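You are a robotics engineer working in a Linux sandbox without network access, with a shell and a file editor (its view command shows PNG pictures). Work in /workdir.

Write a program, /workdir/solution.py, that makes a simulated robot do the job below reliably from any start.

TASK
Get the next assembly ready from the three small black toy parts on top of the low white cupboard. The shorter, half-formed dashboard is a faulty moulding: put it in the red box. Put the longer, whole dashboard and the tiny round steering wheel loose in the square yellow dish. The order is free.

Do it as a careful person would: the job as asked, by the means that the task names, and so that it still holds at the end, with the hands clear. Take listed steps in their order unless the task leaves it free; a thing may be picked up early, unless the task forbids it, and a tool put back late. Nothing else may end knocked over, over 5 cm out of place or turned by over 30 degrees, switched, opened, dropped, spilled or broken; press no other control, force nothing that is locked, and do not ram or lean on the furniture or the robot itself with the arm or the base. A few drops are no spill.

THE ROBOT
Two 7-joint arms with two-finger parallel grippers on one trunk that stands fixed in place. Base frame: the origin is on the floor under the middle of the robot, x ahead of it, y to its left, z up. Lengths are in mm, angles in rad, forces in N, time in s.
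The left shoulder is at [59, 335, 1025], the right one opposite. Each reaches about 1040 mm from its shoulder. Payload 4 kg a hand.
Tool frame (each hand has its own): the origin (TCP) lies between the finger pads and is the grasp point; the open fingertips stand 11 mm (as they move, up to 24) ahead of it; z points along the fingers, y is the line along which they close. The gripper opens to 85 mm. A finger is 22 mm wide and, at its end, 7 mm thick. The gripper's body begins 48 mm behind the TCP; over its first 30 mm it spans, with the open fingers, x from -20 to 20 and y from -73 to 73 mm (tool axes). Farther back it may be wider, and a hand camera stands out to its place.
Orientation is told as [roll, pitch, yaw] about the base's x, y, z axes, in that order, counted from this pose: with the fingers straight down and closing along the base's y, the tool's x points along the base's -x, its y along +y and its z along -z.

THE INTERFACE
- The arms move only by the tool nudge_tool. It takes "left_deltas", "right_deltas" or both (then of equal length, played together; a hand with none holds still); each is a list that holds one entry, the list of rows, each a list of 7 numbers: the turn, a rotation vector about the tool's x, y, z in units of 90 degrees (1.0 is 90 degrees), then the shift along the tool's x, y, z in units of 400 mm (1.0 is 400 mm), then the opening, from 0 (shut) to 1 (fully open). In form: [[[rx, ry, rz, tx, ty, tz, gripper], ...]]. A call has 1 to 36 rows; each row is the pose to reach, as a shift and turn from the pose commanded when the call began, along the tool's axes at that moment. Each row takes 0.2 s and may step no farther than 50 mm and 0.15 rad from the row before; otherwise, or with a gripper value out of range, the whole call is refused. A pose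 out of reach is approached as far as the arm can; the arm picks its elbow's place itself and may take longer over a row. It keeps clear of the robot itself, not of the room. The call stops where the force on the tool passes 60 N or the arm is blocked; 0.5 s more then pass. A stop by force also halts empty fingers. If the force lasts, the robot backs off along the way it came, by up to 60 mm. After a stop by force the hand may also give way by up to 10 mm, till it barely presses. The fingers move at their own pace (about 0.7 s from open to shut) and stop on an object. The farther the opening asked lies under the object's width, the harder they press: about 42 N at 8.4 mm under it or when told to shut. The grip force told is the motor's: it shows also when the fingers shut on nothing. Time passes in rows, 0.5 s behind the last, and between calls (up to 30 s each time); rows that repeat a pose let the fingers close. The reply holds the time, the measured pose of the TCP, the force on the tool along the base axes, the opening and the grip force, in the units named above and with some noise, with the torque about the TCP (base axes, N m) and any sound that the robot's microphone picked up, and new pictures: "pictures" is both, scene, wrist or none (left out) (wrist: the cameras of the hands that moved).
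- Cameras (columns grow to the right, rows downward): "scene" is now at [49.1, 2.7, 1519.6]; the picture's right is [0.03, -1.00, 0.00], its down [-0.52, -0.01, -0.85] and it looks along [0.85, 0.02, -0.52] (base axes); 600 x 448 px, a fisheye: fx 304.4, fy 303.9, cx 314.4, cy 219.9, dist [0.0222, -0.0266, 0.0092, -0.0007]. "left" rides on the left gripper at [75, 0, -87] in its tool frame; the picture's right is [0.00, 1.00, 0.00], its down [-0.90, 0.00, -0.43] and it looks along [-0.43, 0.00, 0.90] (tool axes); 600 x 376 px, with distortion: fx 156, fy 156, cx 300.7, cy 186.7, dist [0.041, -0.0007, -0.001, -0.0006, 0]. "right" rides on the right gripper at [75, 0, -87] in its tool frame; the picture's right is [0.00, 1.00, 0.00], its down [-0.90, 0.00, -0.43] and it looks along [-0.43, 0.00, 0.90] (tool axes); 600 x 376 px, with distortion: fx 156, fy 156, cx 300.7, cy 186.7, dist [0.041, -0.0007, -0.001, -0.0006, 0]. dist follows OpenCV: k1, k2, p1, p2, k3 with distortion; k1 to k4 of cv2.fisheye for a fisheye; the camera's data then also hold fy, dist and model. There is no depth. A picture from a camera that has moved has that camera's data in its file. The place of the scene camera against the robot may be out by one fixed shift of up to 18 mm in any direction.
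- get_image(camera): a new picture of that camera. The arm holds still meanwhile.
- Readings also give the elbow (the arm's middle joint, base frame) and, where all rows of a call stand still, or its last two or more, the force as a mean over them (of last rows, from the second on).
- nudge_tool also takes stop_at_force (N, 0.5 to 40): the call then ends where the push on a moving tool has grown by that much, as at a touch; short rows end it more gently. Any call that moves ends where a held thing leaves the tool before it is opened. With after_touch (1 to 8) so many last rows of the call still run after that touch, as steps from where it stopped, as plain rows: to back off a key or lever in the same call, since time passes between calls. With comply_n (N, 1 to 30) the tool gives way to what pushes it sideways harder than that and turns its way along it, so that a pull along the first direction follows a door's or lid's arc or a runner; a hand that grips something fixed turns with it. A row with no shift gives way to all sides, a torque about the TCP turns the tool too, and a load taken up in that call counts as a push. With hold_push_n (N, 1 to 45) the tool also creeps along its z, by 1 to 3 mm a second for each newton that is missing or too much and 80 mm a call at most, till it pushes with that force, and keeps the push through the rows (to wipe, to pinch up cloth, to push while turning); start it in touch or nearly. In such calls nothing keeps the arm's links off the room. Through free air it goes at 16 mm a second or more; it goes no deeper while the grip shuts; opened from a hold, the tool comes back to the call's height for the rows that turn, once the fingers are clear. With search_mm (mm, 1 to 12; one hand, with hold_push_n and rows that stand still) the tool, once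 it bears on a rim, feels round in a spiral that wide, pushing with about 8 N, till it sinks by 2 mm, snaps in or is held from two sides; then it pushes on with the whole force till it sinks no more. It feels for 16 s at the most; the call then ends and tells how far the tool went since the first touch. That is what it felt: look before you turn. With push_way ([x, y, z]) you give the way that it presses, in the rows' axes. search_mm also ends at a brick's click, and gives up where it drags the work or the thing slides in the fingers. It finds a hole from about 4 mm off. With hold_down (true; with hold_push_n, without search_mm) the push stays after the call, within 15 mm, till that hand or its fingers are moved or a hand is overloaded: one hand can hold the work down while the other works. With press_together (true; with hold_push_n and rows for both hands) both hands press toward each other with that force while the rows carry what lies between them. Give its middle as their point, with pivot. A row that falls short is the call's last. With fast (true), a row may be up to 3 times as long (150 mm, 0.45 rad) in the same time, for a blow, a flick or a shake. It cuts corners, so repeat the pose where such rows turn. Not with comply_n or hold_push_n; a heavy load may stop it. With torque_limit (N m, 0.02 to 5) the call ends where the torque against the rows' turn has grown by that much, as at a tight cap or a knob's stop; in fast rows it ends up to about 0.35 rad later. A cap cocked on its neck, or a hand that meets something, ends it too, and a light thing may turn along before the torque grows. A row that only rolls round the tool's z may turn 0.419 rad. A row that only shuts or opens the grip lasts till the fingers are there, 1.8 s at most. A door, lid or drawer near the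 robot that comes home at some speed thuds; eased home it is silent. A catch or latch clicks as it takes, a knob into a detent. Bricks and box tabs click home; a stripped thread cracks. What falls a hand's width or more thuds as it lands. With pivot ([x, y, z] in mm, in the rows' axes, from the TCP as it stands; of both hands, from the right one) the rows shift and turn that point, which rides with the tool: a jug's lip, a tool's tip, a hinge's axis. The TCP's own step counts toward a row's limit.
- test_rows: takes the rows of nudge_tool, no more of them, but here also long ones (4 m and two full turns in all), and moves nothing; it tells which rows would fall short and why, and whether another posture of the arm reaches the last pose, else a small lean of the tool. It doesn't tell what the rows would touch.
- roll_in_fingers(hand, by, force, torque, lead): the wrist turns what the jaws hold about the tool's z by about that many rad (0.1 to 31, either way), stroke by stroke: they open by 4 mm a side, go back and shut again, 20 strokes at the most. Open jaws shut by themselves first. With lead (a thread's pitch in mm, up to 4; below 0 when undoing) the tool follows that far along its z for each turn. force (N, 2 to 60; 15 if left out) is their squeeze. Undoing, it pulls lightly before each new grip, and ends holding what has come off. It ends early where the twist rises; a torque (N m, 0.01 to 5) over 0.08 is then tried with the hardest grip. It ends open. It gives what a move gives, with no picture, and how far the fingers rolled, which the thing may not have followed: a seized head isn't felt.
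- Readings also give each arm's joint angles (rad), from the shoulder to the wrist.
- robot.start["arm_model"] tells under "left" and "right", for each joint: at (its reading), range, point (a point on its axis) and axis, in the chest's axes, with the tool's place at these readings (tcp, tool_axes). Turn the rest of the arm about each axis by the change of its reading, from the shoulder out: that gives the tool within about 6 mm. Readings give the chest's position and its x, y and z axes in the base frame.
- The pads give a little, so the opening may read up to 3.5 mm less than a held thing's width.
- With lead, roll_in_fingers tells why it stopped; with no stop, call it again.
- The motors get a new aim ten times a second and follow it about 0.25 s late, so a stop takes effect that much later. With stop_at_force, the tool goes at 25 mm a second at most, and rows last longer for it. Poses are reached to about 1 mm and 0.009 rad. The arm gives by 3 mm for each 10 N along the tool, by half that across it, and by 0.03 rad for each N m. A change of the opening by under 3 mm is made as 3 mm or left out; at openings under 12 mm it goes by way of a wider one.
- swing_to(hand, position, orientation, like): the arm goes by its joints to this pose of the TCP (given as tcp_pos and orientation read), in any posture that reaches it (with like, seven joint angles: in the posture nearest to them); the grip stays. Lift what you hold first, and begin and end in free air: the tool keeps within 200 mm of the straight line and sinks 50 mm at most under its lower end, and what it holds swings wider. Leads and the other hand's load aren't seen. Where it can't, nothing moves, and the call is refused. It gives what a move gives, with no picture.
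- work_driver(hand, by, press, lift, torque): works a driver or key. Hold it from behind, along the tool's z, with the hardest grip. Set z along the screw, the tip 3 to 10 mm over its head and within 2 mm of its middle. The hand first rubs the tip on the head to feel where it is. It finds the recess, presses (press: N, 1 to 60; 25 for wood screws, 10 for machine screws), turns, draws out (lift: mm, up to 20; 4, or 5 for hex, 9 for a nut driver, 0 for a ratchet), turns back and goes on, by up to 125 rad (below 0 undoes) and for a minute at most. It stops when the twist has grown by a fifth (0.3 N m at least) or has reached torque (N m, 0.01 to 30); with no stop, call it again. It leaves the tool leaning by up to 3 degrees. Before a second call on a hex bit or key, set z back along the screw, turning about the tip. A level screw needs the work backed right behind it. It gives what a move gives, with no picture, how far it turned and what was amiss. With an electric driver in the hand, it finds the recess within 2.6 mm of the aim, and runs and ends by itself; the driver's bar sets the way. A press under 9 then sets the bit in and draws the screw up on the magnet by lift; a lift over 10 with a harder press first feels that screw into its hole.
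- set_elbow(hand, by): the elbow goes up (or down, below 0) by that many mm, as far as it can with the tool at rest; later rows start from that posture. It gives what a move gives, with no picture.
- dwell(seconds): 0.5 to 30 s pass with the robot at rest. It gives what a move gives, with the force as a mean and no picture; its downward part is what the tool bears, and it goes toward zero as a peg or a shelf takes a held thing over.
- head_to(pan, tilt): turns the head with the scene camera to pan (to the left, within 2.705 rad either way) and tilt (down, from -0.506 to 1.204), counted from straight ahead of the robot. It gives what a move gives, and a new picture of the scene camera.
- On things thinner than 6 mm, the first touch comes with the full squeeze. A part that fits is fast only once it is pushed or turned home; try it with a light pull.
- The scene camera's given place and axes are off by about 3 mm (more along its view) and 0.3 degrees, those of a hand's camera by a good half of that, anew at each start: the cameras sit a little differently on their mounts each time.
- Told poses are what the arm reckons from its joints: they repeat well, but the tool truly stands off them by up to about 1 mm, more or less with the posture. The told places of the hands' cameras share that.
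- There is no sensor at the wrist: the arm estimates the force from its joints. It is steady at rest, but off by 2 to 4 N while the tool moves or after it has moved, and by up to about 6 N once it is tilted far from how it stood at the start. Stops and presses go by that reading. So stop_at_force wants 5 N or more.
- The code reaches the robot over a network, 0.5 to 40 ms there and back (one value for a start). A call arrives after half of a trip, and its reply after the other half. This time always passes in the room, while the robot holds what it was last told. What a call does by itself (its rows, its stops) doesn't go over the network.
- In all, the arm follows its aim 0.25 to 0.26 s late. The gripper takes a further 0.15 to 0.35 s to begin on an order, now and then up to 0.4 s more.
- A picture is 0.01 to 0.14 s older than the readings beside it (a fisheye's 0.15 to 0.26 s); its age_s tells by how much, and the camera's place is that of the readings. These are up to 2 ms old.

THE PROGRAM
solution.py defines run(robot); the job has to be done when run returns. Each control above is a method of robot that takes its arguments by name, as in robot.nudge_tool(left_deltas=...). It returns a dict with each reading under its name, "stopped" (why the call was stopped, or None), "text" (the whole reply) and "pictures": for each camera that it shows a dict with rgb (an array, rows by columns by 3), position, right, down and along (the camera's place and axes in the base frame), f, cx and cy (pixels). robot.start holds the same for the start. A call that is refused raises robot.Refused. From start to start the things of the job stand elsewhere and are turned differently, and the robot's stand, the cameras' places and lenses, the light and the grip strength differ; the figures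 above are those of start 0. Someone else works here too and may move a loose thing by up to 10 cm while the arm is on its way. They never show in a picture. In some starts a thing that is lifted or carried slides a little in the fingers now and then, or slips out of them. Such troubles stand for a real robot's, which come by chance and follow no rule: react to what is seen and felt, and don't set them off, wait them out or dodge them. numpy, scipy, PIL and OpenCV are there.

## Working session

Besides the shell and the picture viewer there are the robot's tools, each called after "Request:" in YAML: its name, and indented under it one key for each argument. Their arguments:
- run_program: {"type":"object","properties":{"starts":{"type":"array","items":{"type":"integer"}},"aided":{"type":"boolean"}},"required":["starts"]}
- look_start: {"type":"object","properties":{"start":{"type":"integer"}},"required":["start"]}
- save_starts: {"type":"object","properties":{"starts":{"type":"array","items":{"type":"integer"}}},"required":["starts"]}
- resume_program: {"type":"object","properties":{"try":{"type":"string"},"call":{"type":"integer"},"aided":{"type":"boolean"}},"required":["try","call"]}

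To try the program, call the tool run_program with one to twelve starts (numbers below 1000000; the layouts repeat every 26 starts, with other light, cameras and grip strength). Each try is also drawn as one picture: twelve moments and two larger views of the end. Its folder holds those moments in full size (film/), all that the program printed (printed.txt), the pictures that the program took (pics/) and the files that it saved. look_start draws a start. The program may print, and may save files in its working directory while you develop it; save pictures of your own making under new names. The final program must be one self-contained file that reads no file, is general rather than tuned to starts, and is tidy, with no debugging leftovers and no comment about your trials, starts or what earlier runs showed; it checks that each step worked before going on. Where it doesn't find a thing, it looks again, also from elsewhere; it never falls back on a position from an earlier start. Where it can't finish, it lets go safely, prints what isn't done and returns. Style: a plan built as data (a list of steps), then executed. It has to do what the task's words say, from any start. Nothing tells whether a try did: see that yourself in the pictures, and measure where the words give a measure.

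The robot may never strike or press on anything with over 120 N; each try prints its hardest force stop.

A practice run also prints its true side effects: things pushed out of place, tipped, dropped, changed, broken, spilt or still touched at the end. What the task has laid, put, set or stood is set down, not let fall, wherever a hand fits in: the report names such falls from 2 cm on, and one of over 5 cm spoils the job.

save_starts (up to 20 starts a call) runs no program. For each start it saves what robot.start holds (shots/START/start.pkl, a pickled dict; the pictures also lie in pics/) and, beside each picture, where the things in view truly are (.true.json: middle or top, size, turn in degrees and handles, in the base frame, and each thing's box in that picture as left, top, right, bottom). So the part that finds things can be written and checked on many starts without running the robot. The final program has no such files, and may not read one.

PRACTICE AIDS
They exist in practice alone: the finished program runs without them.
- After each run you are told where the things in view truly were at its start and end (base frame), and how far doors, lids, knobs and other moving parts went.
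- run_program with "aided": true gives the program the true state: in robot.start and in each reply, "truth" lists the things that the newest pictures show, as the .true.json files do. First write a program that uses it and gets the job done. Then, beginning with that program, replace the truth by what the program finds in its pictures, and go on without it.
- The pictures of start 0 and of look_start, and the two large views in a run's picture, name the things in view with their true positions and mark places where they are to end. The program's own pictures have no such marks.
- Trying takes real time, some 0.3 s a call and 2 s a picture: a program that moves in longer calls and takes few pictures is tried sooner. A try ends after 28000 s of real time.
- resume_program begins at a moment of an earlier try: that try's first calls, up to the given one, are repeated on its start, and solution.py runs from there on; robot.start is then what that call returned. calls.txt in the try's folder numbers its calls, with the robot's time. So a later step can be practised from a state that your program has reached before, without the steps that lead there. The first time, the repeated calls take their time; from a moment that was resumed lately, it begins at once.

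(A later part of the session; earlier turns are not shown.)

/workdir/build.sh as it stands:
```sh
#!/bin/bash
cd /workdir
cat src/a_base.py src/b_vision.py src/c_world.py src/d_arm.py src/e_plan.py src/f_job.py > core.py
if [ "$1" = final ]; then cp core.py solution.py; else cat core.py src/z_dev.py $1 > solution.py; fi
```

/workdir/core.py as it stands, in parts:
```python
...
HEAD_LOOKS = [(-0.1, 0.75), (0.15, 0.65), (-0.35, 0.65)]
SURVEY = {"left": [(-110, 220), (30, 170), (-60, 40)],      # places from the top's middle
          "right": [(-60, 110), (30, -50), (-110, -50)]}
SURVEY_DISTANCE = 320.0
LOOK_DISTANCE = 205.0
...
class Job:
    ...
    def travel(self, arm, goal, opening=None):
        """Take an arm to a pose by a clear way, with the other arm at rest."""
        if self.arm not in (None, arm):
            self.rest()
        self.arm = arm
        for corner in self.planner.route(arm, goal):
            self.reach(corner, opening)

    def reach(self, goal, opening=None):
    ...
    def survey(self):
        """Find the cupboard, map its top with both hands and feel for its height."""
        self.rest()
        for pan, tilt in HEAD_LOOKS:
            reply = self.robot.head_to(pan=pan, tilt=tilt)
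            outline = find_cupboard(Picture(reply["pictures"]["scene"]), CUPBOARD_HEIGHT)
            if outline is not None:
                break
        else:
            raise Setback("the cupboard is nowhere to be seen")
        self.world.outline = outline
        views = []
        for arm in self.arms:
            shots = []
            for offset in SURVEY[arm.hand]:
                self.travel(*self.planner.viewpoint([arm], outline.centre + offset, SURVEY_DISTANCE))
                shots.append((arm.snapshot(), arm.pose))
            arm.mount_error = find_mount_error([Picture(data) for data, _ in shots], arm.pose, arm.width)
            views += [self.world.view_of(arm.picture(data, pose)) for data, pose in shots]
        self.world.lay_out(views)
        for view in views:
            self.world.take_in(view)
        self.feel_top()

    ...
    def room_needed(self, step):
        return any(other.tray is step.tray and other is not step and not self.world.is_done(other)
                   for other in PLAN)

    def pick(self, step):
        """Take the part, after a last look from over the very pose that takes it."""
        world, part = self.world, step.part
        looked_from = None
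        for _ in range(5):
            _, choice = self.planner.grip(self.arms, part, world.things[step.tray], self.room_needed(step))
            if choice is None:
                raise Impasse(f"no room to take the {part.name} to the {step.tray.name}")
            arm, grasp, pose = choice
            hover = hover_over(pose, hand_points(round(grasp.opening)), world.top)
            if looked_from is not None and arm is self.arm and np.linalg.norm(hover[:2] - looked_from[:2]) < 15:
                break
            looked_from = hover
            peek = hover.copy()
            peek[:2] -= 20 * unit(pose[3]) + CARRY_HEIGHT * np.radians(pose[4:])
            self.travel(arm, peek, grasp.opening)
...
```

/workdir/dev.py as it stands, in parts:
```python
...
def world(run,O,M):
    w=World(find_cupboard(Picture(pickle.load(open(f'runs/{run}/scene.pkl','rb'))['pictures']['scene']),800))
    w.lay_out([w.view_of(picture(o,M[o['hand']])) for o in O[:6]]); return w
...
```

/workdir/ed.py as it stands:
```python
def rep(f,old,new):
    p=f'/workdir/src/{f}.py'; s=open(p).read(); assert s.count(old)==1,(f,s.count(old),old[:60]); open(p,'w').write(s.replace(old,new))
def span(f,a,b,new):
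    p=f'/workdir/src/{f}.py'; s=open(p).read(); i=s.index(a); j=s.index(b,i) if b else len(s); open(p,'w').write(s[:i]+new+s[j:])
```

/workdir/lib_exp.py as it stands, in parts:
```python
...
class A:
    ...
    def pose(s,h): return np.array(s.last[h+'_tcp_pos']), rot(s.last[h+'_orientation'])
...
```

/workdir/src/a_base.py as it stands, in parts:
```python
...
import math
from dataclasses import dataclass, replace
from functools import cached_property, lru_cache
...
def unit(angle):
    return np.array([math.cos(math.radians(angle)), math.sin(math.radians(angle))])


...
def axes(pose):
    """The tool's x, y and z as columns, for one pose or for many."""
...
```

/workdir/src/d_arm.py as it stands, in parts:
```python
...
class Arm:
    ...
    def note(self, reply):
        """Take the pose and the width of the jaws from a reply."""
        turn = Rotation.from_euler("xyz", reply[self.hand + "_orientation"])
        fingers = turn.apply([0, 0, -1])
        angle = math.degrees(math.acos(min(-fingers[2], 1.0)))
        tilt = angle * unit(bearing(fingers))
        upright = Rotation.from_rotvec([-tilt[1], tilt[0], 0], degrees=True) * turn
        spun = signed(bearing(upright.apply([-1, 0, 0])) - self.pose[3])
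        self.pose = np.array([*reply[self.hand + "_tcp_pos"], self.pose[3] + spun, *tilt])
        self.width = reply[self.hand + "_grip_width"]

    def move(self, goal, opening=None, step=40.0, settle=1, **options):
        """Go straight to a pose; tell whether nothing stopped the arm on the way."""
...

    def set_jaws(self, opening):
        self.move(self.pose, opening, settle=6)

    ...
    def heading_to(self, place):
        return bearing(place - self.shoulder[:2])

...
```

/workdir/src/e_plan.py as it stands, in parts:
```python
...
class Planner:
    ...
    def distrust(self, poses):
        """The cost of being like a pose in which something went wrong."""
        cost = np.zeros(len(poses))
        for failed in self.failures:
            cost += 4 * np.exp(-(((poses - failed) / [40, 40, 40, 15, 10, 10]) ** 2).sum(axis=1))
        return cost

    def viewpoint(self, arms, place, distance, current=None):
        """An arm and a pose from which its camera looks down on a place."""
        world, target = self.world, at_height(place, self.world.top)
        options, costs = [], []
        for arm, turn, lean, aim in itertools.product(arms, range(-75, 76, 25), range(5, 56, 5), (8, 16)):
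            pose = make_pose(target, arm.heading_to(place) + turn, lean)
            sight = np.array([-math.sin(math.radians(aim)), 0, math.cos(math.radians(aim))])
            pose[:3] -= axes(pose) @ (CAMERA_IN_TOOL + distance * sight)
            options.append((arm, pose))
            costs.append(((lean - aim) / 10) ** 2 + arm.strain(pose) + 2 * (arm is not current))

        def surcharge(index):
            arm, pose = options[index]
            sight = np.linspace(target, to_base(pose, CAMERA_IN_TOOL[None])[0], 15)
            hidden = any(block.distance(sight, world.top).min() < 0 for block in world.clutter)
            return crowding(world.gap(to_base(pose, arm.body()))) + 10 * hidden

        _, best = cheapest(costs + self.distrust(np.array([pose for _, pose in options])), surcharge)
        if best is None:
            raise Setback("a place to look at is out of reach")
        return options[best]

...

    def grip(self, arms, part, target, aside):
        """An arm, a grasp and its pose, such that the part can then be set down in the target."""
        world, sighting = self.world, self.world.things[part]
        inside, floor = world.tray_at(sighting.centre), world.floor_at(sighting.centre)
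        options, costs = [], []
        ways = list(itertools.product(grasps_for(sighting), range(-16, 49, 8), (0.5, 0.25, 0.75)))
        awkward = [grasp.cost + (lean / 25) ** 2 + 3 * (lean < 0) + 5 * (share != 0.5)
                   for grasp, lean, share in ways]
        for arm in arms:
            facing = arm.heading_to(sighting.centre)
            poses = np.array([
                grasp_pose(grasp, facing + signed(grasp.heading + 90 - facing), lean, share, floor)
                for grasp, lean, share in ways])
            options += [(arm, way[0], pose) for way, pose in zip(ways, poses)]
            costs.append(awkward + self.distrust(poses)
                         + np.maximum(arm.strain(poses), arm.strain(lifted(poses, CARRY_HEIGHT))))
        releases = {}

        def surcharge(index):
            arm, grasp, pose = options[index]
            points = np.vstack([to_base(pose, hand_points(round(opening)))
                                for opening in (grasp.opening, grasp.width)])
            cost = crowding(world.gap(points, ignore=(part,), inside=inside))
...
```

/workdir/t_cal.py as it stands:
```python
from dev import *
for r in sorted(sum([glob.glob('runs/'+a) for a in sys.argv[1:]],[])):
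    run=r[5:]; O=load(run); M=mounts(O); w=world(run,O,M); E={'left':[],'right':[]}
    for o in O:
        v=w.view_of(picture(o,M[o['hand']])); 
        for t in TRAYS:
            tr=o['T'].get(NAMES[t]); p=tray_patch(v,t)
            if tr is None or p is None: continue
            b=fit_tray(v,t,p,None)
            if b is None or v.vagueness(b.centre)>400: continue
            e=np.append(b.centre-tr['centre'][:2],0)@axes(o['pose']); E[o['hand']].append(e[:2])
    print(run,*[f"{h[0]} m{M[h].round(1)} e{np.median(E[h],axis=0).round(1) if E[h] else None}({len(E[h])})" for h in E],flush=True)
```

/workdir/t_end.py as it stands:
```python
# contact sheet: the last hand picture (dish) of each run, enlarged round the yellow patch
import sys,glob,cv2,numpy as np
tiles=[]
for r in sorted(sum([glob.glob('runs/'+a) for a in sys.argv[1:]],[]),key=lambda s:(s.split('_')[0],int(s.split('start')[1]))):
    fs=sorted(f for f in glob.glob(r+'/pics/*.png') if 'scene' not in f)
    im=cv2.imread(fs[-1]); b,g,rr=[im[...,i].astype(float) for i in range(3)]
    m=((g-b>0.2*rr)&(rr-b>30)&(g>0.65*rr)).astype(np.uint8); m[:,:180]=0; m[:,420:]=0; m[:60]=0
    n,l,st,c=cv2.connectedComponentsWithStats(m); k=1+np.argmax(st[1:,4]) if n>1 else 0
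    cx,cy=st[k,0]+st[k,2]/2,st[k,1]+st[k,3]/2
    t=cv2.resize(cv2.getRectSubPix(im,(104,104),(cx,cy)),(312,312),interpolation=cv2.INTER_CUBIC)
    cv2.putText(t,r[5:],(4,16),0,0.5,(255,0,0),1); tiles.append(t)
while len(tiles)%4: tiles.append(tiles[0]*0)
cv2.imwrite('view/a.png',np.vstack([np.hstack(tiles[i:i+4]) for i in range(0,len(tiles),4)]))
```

View /workdir/view/a.png

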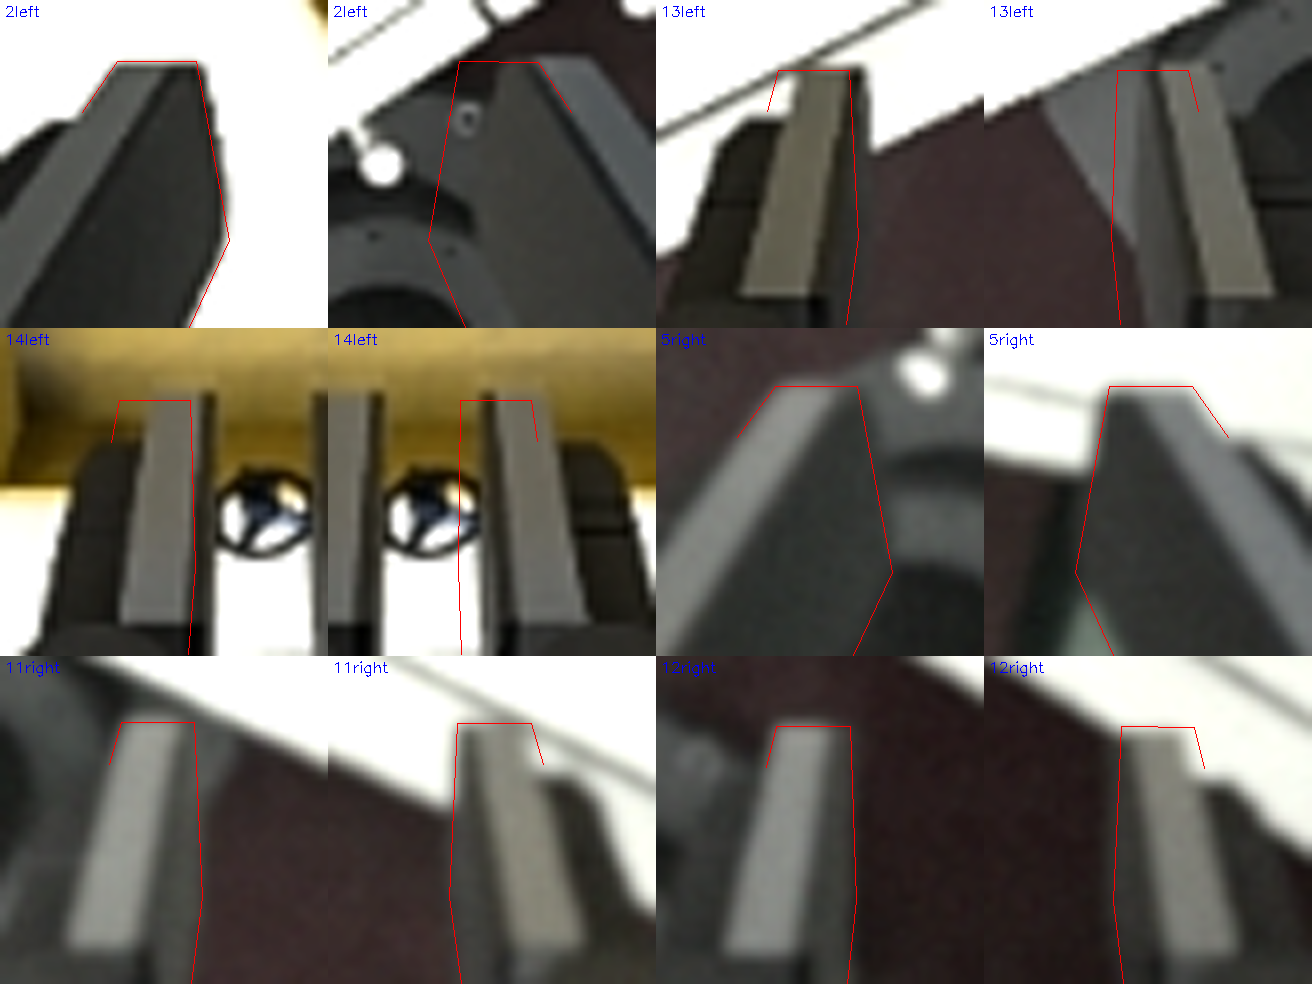

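```bash
cd /workdir && cat > /tmp/e3.py <<'EOF'
import sys; sys.path.insert(0,'/workdir')
from ed import *
rep('e_plan','''    def viewpoint(self, arms, place, distance, current=None):
        """An arm and a pose from which its camera looks down on a place."""
''','''    def viewpoint(self, arms, place, distance, current=None, aims=(8, 16)):
        """An arm and a pose from which its camera looks down on a place.

        An aim is the angle between the line of sight and the fingers.
        """
''')
rep('e_plan','range(5, 56, 5), (8, 16)):','range(5, 56, 5), aims):')
rep('e_plan','def grip(self, arms, part, target, aside):','def grip(self, arms, part, target, aside, current=None):')
rep('e_plan','costs.append(awkward + self.distrust(poses)','costs.append(awkward + self.distrust(poses) + 1.5 * (arm is not current)')
span('f_job','SURVEY = {','SURVEY_DISTANCE','''SURVEY = {"left": [(-110, 220), (30, 170), (-80, 20)],      # places from the top's middle
          "right": [(-110, -50), (30, -50), (-80, 60)]}
SURVEY_AIMS = [12, 12, 37]   # the last look is between the fingertips, to set them off on white
''')
rep('f_job','''            for offset in SURVEY[arm.hand]:
                self.travel(*self.planner.viewpoint([arm], outline.centre + offset, SURVEY_DISTANCE))
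''','''            for offset, aim in zip(SURVEY[arm.hand], SURVEY_AIMS):
                place = outline.centre + offset
                self.travel(*self.planner.viewpoint([arm], place, SURVEY_DISTANCE, aims=[aim]))
''')
rep('f_job','''            _, choice = self.planner.grip(self.arms, part, world.things[step.tray], self.room_needed(step))
''','''            _, choice = self.planner.grip(self.arms, part, world.things[step.tray],
                                          self.room_needed(step), self.arm)
''')
rep('f_job','''        self.arm = arm
        for corner''','''        self.arm = arm
        if arm.load is None and np.linalg.norm(goal[:3] - arm.pose[:3]) > 80:
            arm.tuck_elbow()
        for corner''')
rep('d_arm','''        self.width = reply[self.hand + "_grip_width"]
''','''        self.width = reply[self.hand + "_grip_width"]
        self.elbow = np.array(reply[self.hand + "_elbow"])
''')
rep('d_arm','''    def set_jaws(self, opening):''','''    def tuck_elbow(self):
        """Raise an elbow that has swung outward, so that the swing does not add up."""
        wrist = self.pose[:3] - self.hand_length * axes(self.pose)[:, 2]
        outward = unit(self.heading_to(wrist[:2]) + 90 * self.side)
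        if outward @ (self.elbow - self.shoulder)[:2] > 60:
            with suppress(self.robot.Refused):
                self.note(self.robot.set_elbow(hand=self.hand, by=150))

    def set_jaws(self, opening):''')
rep('a_base','from dataclasses import','from contextlib import suppress\nfrom dataclasses import')
EOF
python3 /tmp/e3.py && ./build.sh && python3 -c "import core"
```

```text
(no output)
```

Request:
run_program:
  starts: [116,117,118,119,120,121,122,123,124,125,126,127]
  aided: true

```text
start 116: the program ran to its end; ended at 141 s after 80 calls; force stops 0; side effects: none; picture: runs/014_start116/film.png
truly, at the start (base frame, mm): half-moulded toy dashboard middle [832.0, 27.0, 807.0], turned 0.0 degrees; red reject box middle [897.0, -49.0, 817.0], turned -3.0 degrees; bare toy dashboard middle [737.0, -63.0, 806.0], turned -89.0 degrees; yellow weighing dish middle [810.0, 177.0, 810.0], turned -27.0 degrees
truly, at the end (base frame, mm): half-moulded toy dashboard middle [912.0, -52.0, 809.0], turned 13.0 degrees; red reject box middle [897.0, -49.0, 817.0], turned -3.0 degrees; bare toy dashboard middle [808.0, 169.0, 808.0], turned -63.0 degrees; yellow weighing dish middle [810.0, 177.0, 810.0], turned -27.0 degrees; toy steering wheel middle [790.0, 183.0, 807.0], turned 169.0 degrees
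truly, parts that move: left supply cupboard door turns from 0 (shut) to 108 (open) degrees: 0 at the start, 0 to 0 on the way, 0 at the end; right supply cupboard door turns from 0 (shut) to 108 (open) degrees: 0 at the start, 0 to 0 on the way, 0 at the end
Done: every part was seen lying in its place.
clock 140.6 pics 20 elbow [-372, 1169]

start 117: the program ran to its end; ended at 135 s after 81 calls; force stops 0; side effects: none; picture: runs/014_start117/film.png
truly, at the start (base frame, mm): half-moulded toy dashboard middle [782.0, 27.0, 807.0], turned 0.0 degrees; red reject box middle [803.0, -76.0, 817.0], turned 9.0 degrees; bare toy dashboard middle [687.0, -63.0, 806.0], turned -89.0 degrees; yellow weighing dish middle [663.0, 249.0, 810.0], turned 97.0 degrees
truly, at the end (base frame, mm): red reject box middle [803.0, -76.0, 817.0], turned 9.0 degrees; bare toy dashboard middle [648.0, 252.0, 808.0], turned -109.0 degrees; yellow weighing dish middle [663.0, 249.0, 810.0], turned 97.0 degrees; toy steering wheel middle [677.0, 238.0, 807.0], turned -17.0 degrees
truly, parts that move: left supply cupboard door turns from 0 (shut) to 108 (open) degrees: 0 at the start, 0 to 0 on the way, 0 at the end; right supply cupboard door turns from 0 (shut) to 108 (open) degrees: 0 at the start, 0 to 0 on the way, 0 at the end
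Done: every part was seen lying in its place.
clock 135.1 pics 20 elbow [-333, 1149]

start 118: the program ran to its end; ended at 137 s after 79 calls; force stops 0; side effects: none; picture: runs/014_start118/film.png
truly, at the start (base frame, mm): half-moulded toy dashboard middle [732.0, -23.0, 807.0], turned 0.0 degrees; red reject box middle [861.0, -42.0, 817.0], turned 64.0 degrees; bare toy dashboard middle [637.0, -113.0, 806.0], turned -89.0 degrees; yellow weighing dish middle [640.0, 124.0, 810.0], turned 68.0 degrees
truly, at the end (base frame, mm): half-moulded toy dashboard middle [868.0, -43.0, 809.0], turned 10.0 degrees; red reject box middle [861.0, -42.0, 817.0], turned 64.0 degrees; bare toy dashboard middle [644.0, 118.0, 808.0], turned -103.0 degrees; yellow weighing dish middle [640.0, 124.0, 810.0], turned 68.0 degrees; lot card middle [560.0, 510.0, 761.0], turned -94.0 degrees
truly, parts that move: left supply cupboard door turns from 0 (shut) to 108 (open) degrees: 0 at the start, 0 to 0 on the way, 0 at the end; right supply cupboard door turns from 0 (shut) to 108 (open) degrees: 0 at the start, 0 to 0 on the way, 0 at the end
Done: every part was seen lying in its place.
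clock 137.3 pics 20 elbow [-365, 1195]

start 119: the program ran to its end; ended at 125 s after 77 calls; force stops 0; side effects: none; picture: runs/014_start119/film.png
truly, at the start (base frame, mm): half-moulded toy dashboard middle [782.0, -72.0, 807.0], turned 0.0 degrees; red reject box middle [867.0, -202.0, 817.0], turned 123.0 degrees; bare toy dashboard middle [687.0, -163.0, 806.0], turned -89.0 degrees; yellow weighing dish middle [748.0, 47.0, 810.0], turned -76.0 degrees
truly, at the end (base frame, mm): half-moulded toy dashboard middle [874.0, -211.0, 809.0], turned 22.0 degrees; red reject box middle [867.0, -202.0, 817.0], turned 123.0 degrees; bare toy dashboard middle [738.0, 45.0, 808.0], turned -99.0 degrees; yellow weighing dish middle [748.0, 47.0, 810.0], turned -76.0 degrees; lot card middle [610.0, 460.0, 761.0], turned -94.0 degrees
truly, parts that move: left supply cupboard door turns from 0 (shut) to 108 (open) degrees: 0 at the start, 0 to 0 on the way, 0 at the end; right supply cupboard door turns from 0 (shut) to 108 (open) degrees: 0 at the start, 0 to 0 on the way, 0 at the end
Done: every part was seen lying in its place.
clock 125.4 pics 20 elbow [-448, 1147]

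start 120: the program ran to its end; ended at 136 s after 81 calls; force stops 0; side effects: none; picture: runs/014_start120/film.png
truly, at the start (base frame, mm): half-moulded toy dashboard middle [732.0, -22.0, 807.0], turned 0.0 degrees; red reject box middle [882.0, -37.0, 817.0], turned -133.0 degrees; bare toy dashboard middle [637.0, -113.0, 806.0], turned -89.0 degrees; yellow weighing dish middle [606.0, 248.0, 810.0], turned -43.0 degrees
truly, at the end (base frame, mm): half-moulded toy dashboard middle [897.0, -42.0, 809.0], turned 40.0 degrees; red reject box middle [882.0, -37.0, 817.0], turned -133.0 degrees; bare toy dashboard middle [596.0, 232.0, 808.0], turned -37.0 degrees; yellow weighing dish middle [606.0, 248.0, 810.0], turned -43.0 degrees; toy steering wheel middle [603.0, 267.0, 805.0], turned 45.0 degrees; lot card middle [560.0, 510.0, 761.0], turned -94.0 degrees
truly, parts that move: left supply cupboard door turns from 0 (shut) to 108 (open) degrees: 0 at the start, 0 to 0 on the way, 0 at the end; right supply cupboard door turns from 0 (shut) to 108 (open) degrees: 0 at the start, 0 to 0 on the way, 0 at the end
Done: every part was seen lying in its place.
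clock 136.0 pics 20 elbow [-392, 1151]

start 121: the program ran to its end; ended at 127 s after 78 calls; force stops 0; side effects: none; picture: runs/014_start121/film.png
truly, at the start (base frame, mm): half-moulded toy dashboard middle [732.0, -73.0, 807.0], turned 0.0 degrees; red reject box middle [894.0, -114.0, 817.0], turned -24.0 degrees; bare toy dashboard middle [637.0, -163.0, 806.0], turned -89.0 degrees; yellow weighing dish middle [617.0, 141.0, 810.0], turned -15.0 degrees
truly, at the end (base frame, mm): half-moulded toy dashboard middle [904.0, -124.0, 809.0], turned -9.0 degrees; red reject box middle [894.0, -114.0, 817.0], turned -24.0 degrees; bare toy dashboard middle [619.0, 147.0, 808.0], turned -13.0 degrees; yellow weighing dish middle [615.0, 141.0, 810.0], turned -15.0 degrees; lot card middle [560.0, 460.0, 761.0], turned -94.0 degrees
truly, parts that move: left supply cupboard door turns from 0 (shut) to 108 (open) degrees: 0 at the start, 0 to 0 on the way, 0 at the end; right supply cupboard door turns from 0 (shut) to 108 (open) degrees: 0 at the start, 0 to 0 on the way, 0 at the end
Done: every part was seen lying in its place.
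clock 126.9 pics 20 elbow [-385, 1175]

start 122: the program ran to its end; ended at 135 s after 78 calls; force stops 0; side effects: none; picture: runs/014_start122/film.png
truly, at the start (base frame, mm): half-moulded toy dashboard middle [782.0, 27.0, 807.0], turned 0.0 degrees; red reject box middle [898.0, 6.0, 817.0], turned -80.0 degrees; bare toy dashboard middle [687.0, -63.0, 806.0], turned -89.0 degrees; yellow weighing dish middle [658.0, 250.0, 810.0], turned 18.0 degrees
truly, at the end (base frame, mm): half-moulded toy dashboard middle [915.0, -3.0, 809.0], turned 10.0 degrees; red reject box middle [898.0, 6.0, 817.0], turned -80.0 degrees; bare toy dashboard middle [663.0, 258.0, 808.0], turned -109.0 degrees; yellow weighing dish middle [658.0, 250.0, 810.0], turned 18.0 degrees; lot card middle [610.0, 560.0, 761.0], turned -94.0 degrees
truly, parts that move: left supply cupboard door turns from 0 (shut) to 108 (open) degrees: 0 at the start, 0 to 0 on the way, 0 at the end; right supply cupboard door turns from 0 (shut) to 108 (open) degrees: 0 at the start, 0 to 0 on the way, 0 at the end
Done: every part was seen lying in its place.
clock 134.6 pics 20 elbow [-382, 1162]

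start 123: the program ran to its end; ended at 130 s after 81 calls; force stops 0; side effects: none; picture: runs/014_start123/film.png
truly, at the start (base frame, mm): half-moulded toy dashboard middle [832.0, -73.0, 807.0], turned 0.0 degrees; red reject box middle [959.0, -165.0, 817.0], turned -167.0 degrees; bare toy dashboard middle [737.0, -163.0, 806.0], turned -89.0 degrees; yellow weighing dish middle [763.0, 41.0, 810.0], turned 22.0 degrees
truly, at the end (base frame, mm): half-moulded toy dashboard middle [959.0, -179.0, 809.0], turned 16.0 degrees; red reject box middle [959.0, -165.0, 817.0], turned -167.0 degrees; bare toy dashboard middle [742.0, 48.0, 808.0], turned -128.0 degrees; yellow weighing dish middle [763.0, 41.0, 810.0], turned 22.0 degrees; toy steering wheel middle [781.0, 44.0, 807.0], turned 35.0 degrees; lot card middle [660.0, 460.0, 761.0], turned -94.0 degrees
truly, parts that move: left supply cupboard door turns from 0 (shut) to 108 (open) degrees: 0 at the start, 0 to 0 on the way, 0 at the end; right supply cupboard door turns from 0 (shut) to 108 (open) degrees: 0 at the start, 0 to 0 on the way, 0 at the end
Done: every part was seen lying in its place.
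clock 130.5 pics 21 elbow [-378, 1146]

start 124: the program ran to its end; ended at 137 s after 79 calls; force stops 0; side effects: none; picture: runs/014_start124/film.png
truly, at the start (base frame, mm): half-moulded toy dashboard middle [832.0, 27.0, 807.0], turned 0.0 degrees; red reject box middle [850.0, -64.0, 817.0], turned 47.0 degrees; bare toy dashboard middle [737.0, -63.0, 806.0], turned -89.0 degrees; yellow weighing dish middle [818.0, 272.0, 810.0], turned 165.0 degrees
truly, at the end (base frame, mm): half-moulded toy dashboard middle [848.0, -78.0, 809.0], turned -46.0 degrees; red reject box middle [850.0, -64.0, 817.0], turned 47.0 degrees; bare toy dashboard middle [819.0, 268.0, 808.0], turned -44.0 degrees; yellow weighing dish middle [818.0, 272.0, 810.0], turned 165.0 degrees; toy steering wheel middle [798.0, 274.0, 807.0], turned -61.0 degrees
truly, parts that move: left supply cupboard door turns from 0 (shut) to 108 (open) degrees: 0 at the start, 0 to 0 on the way, 0 at the end; right supply cupboard door turns from 0 (shut) to 108 (open) degrees: 0 at the start, 0 to 0 on the way, 0 at the end
Done: every part was seen lying in its place.
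clock 136.6 pics 20 elbow [-360, 1058]

start 125: the program ran to its end; ended at 128 s after 80 calls; force stops 0; side effects: none; picture: runs/014_start125/film.png
truly, at the start (base frame, mm): half-moulded toy dashboard middle [832.0, -73.0, 807.0], turned 0.0 degrees; red reject box middle [945.0, -58.0, 817.0], turned -179.0 degrees; bare toy dashboard middle [737.0, -163.0, 806.0], turned -89.0 degrees; yellow weighing dish middle [772.0, 61.0, 810.0], turned 11.0 degrees; parts bin middle [840.0, -400.0, 862.0], turned -93.0 degrees
truly, at the end (base frame, mm): half-moulded toy dashboard middle [971.0, -59.0, 809.0], turned 28.0 degrees; red reject box middle [945.0, -58.0, 817.0], turned -179.0 degrees; bare toy dashboard middle [779.0, 65.0, 808.0], turned -142.0 degrees; yellow weighing dish middle [772.0, 61.0, 810.0], turned 11.0 degrees; toy steering wheel middle [752.0, 53.0, 805.0], turned 123.0 degrees; lot card middle [660.0, 460.0, 761.0], turned -94.0 degrees
truly, parts that move: left supply cupboard door turns from 0 (shut) to 108 (open) degrees: 0 at the start, 0 to 0 on the way, 0 at the end; right supply cupboard door turns from 0 (shut) to 108 (open) degrees: 0 at the start, 0 to 0 on the way, 0 at the end
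Done: every part was seen lying in its place.
clock 128.4 pics 21 elbow [-430, 1140]

start 126: the program ran to its end; ended at 135 s after 79 calls; force stops 0; side effects: none; picture: runs/014_start126/film.png
truly, at the start (base frame, mm): red reject box middle [843.0, -109.0, 817.0], turned -130.0 degrees; bare toy dashboard middle [687.0, -113.0, 806.0], turned -89.0 degrees; yellow weighing dish middle [642.0, 182.0, 810.0], turned -177.0 degrees; parts bin middle [790.0, -350.0, 862.0], turned -93.0 degrees; lot card middle [610.0, 510.0, 761.0], turned -94.0 degrees
truly, at the end (base frame, mm): half-moulded toy dashboard middle [844.0, -122.0, 809.0], turned 19.0 degrees; red reject box middle [843.0, -109.0, 817.0], turned -130.0 degrees; bare toy dashboard middle [649.0, 191.0, 808.0], turned -117.0 degrees; yellow weighing dish middle [642.0, 182.0, 810.0], turned -177.0 degrees; lot card middle [610.0, 510.0, 761.0], turned -94.0 degrees
truly, parts that move: left supply cupboard door turns from 0 (shut) to 108 (open) degrees: 0 at the start, 0 to 0 on the way, 0 at the end; right supply cupboard door turns from 0 (shut) to 108 (open) degrees: 0 at the start, 0 to 0 on the way, 0 at the end
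Done: every part was seen lying in its place.
clock 135.1 pics 20 elbow [-406, 1202]

start 127: the program ran to its end; ended at 140 s after 81 calls; force stops 0; side effects: none; picture: runs/014_start127/film.png
truly, at the start (base frame, mm): half-moulded toy dashboard middle [782.0, -73.0, 807.0], turned 0.0 degrees; red reject box middle [844.0, -217.0, 817.0], turned 40.0 degrees; bare toy dashboard middle [687.0, -163.0, 806.0], turned -89.0 degrees; yellow weighing dish middle [675.0, 184.0, 810.0], turned -12.0 degrees
truly, at the end (base frame, mm): half-moulded toy dashboard middle [844.0, -228.0, 809.0], turned 9.0 degrees; red reject box middle [844.0, -217.0, 817.0], turned 40.0 degrees; bare toy dashboard middle [682.0, 191.0, 808.0], turned -10.0 degrees; yellow weighing dish middle [675.0, 184.0, 810.0], turned -12.0 degrees; lot card middle [610.0, 460.0, 761.0], turned -94.0 degrees
truly, parts that move: left supply cupboard door turns from 0 (shut) to 108 (open) degrees: 0 at the start, 0 to 0 on the way, 0 at the end; right supply cupboard door turns from 0 (shut) to 108 (open) degrees: 0 at the start, 0 to 0 on the way, 0 at the end
Done: every part was seen lying in its place.
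clock 140.0 pics 21 elbow [-412, 1162]
```

```bash
cd /workdir && python3 t_end.py '014*'; python3 t_cal.py '014*'; grep -B3 -A12 'grip whole' runs/014_start121/log.txt | cut -c1-170 | tail -22; for d in runs/012* runs/014*; do grep -H 'stopped' $d/log.txt | tail -n +3 | cut -c1-150; done
```

```text
014_start116 l m[ 0.3  1.8 -0.9] e[-0.7 -0.5](6) r m[-0.9  0.6 -2.1] e[-0.8  0.2](4)
014_start117 l m[-0.1 -0.4  0.3] e[ 0.  -0.3](8) r m[-0.5 -1.2 -1.7] e[ 0.3 -0.4](4)
014_start118 l m[-2.3  1.4  1.7] e[ 1.5 -0.5](1) r m[0.7 0.  3.5] e[-0.8  0.2](9)
014_start119 l m[-1.1  1.  -2.3] e[ 0.9 -0.2](1) r m[ 2.7  0.4 -1.3] e[-0.3 -1.4](10)
014_start120 l m[0.3 1.6 0.7] eNone(0) r m[ 0.1 -1.2  3.7] e[0.2 0.8](8)
014_start121 l m[-0.3  1.8 -0.1] eNone(0) r m[ 2.9 -0.4  0.7] e[ 0.5 -1.4](8)
014_start122 l m[ 0.1  0.  -0.5] eNone(0) r m[-0.3 -1.4 -0.3] e[-0.6 -0.1](8)
014_start123 l m[-1.3  2.4  3.1] e[ 1.1 -0.2](1) r m[-0.5 -1.   1.1] e[0.3 0.7](9)
014_start124 l m[-0.3 -0.4  2.9] e[-0.4  0.5](9) r m[1.5 3.2 0.9] eNone(0)
014_start125 l m[-2.1  0.6  3.3] e[0.4 0.8](1) r m[-1.1  3.   0.9] e[0.4 1.5](8)
014_start126 l m[ 0.3  1.  -1.3] eNone(0) r m[-1.3  0.2 -1.5] e[0.1 0.2](9)
014_start127 l m[ 1.7  0.  -2.3] eNone(0) r m[-0.5 -2.   0.1] e[-0.1 -0.4](8)
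see 9 | half [734, -69] 90.0 e[1.8, 4.4] | yell [616, 142] 165 e[-1.2, 0.9] | stee [598, 132] None e[-1.0, 0.8]
  mv r [597, -173, 902, 16, 14, 4] err [-0.5, -0.2, -0.4] 0.2 w 20.4 F [-2, 0, -1] q6 0.696 el [282, -295, 1381] 
see 10 | whol [642, -160] 0.0 e[4.5, 2.5] | half [732, -68] 90.0 e[0.2, 4.6] | yell [616, 142] 165 e[-1.2, 0.9]
grip whole dashboard 2.8 ('right', 69, 52, [643, -161, 824, 0, 8, 0]) 0.5s
  mv r [617, -161, 863, 0, 8, 0] err [-0.3, 0.2, -0.0] 0.1 w 69.2 F [-3, 1, -1] q6 0.859 el [327, -256, 1341] 
see 11 | whol [643, -161] 358.0 e[5.8, 2.1] | half [733, -69] 92.0 e[0.5, 3.8] | yell [616, 142] 165 e[-1.2, 0.9]
grip whole dashboard 2.8 ('right', 69, 52, [645, -162, 824, -2, 8, 0]) 0.5s
  mv r [645, -162, 863, -2, 8, 0] err [0.3, -0.4, -0.4] 0.4 w 69.2 F [-3, 1, -1] q6 0.93 el [346, -254, 1324] 
  mv r [645, -162, 824, -2, 8, 0] err [0.4, 0.3, 0.5] 0.3 w 69.2 F [-1, 2, 1] q6 0.84 el [358, -247, 1310] 
  mv r [646, -162, 825, -2, 8, 0] err [0.0, 0.1, 0.1] 0.0 w 51.6 F [-1, 2, 1] q6 0.84 el [358, -247, 1310] 
  mv r [646, -162, 870, -2, 8, 0] err [-0.2, -0.3, 0.2] 0.1 w 51.6 F [-3, 0, 0] q6 0.941 el [342, -252, 1327] 
  mv r [618, 153, 873, 75, 4, 15] err [0.3, -0.0, 0.5] 0.4 w 51.6 F [-1, 1, -2] q6 1.124 el [384, -156, 1230] 
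see 12 | yell [616, 143] 165 e[-1.3, 1.6]
  mv r [618, 154, 873, 75, 4, 15] err [-0.4, -0.0, -0.5] 0.5 w 51.6 F [-2, 3, 0] q6 1.15 el [384, -153, 1226] 
  mv r [618, 154, 831, 75, 4, 15] err [0.3, -0.0, -0.4] 0.5 w 51.6 F [-2, 1, 0] q6 1.049 el [393, -153, 1212] 
  mv r [619, 154, 830, 75, 4, 16] err [0.0, 0.0, 0.0] 0.0 w 61.2 F [-2, 1, 0] q6 1.049 el [393, -153, 1212] 
  mv r [619, 154, 866, 75, 4, 16] err [0.0, 0.7, 0.2] 0.1 w 61.2 F [0, 1, -2] q6 1.126 el [386, -154, 1225] 
set_down True
  mv r [583, 122, 902, 41, 11, 10] err [0.3, -1.0, -0.2] 0.3 w 20.0 F [-4, 0, -2] q6 0.983 el [324, -153, 1301] 
```

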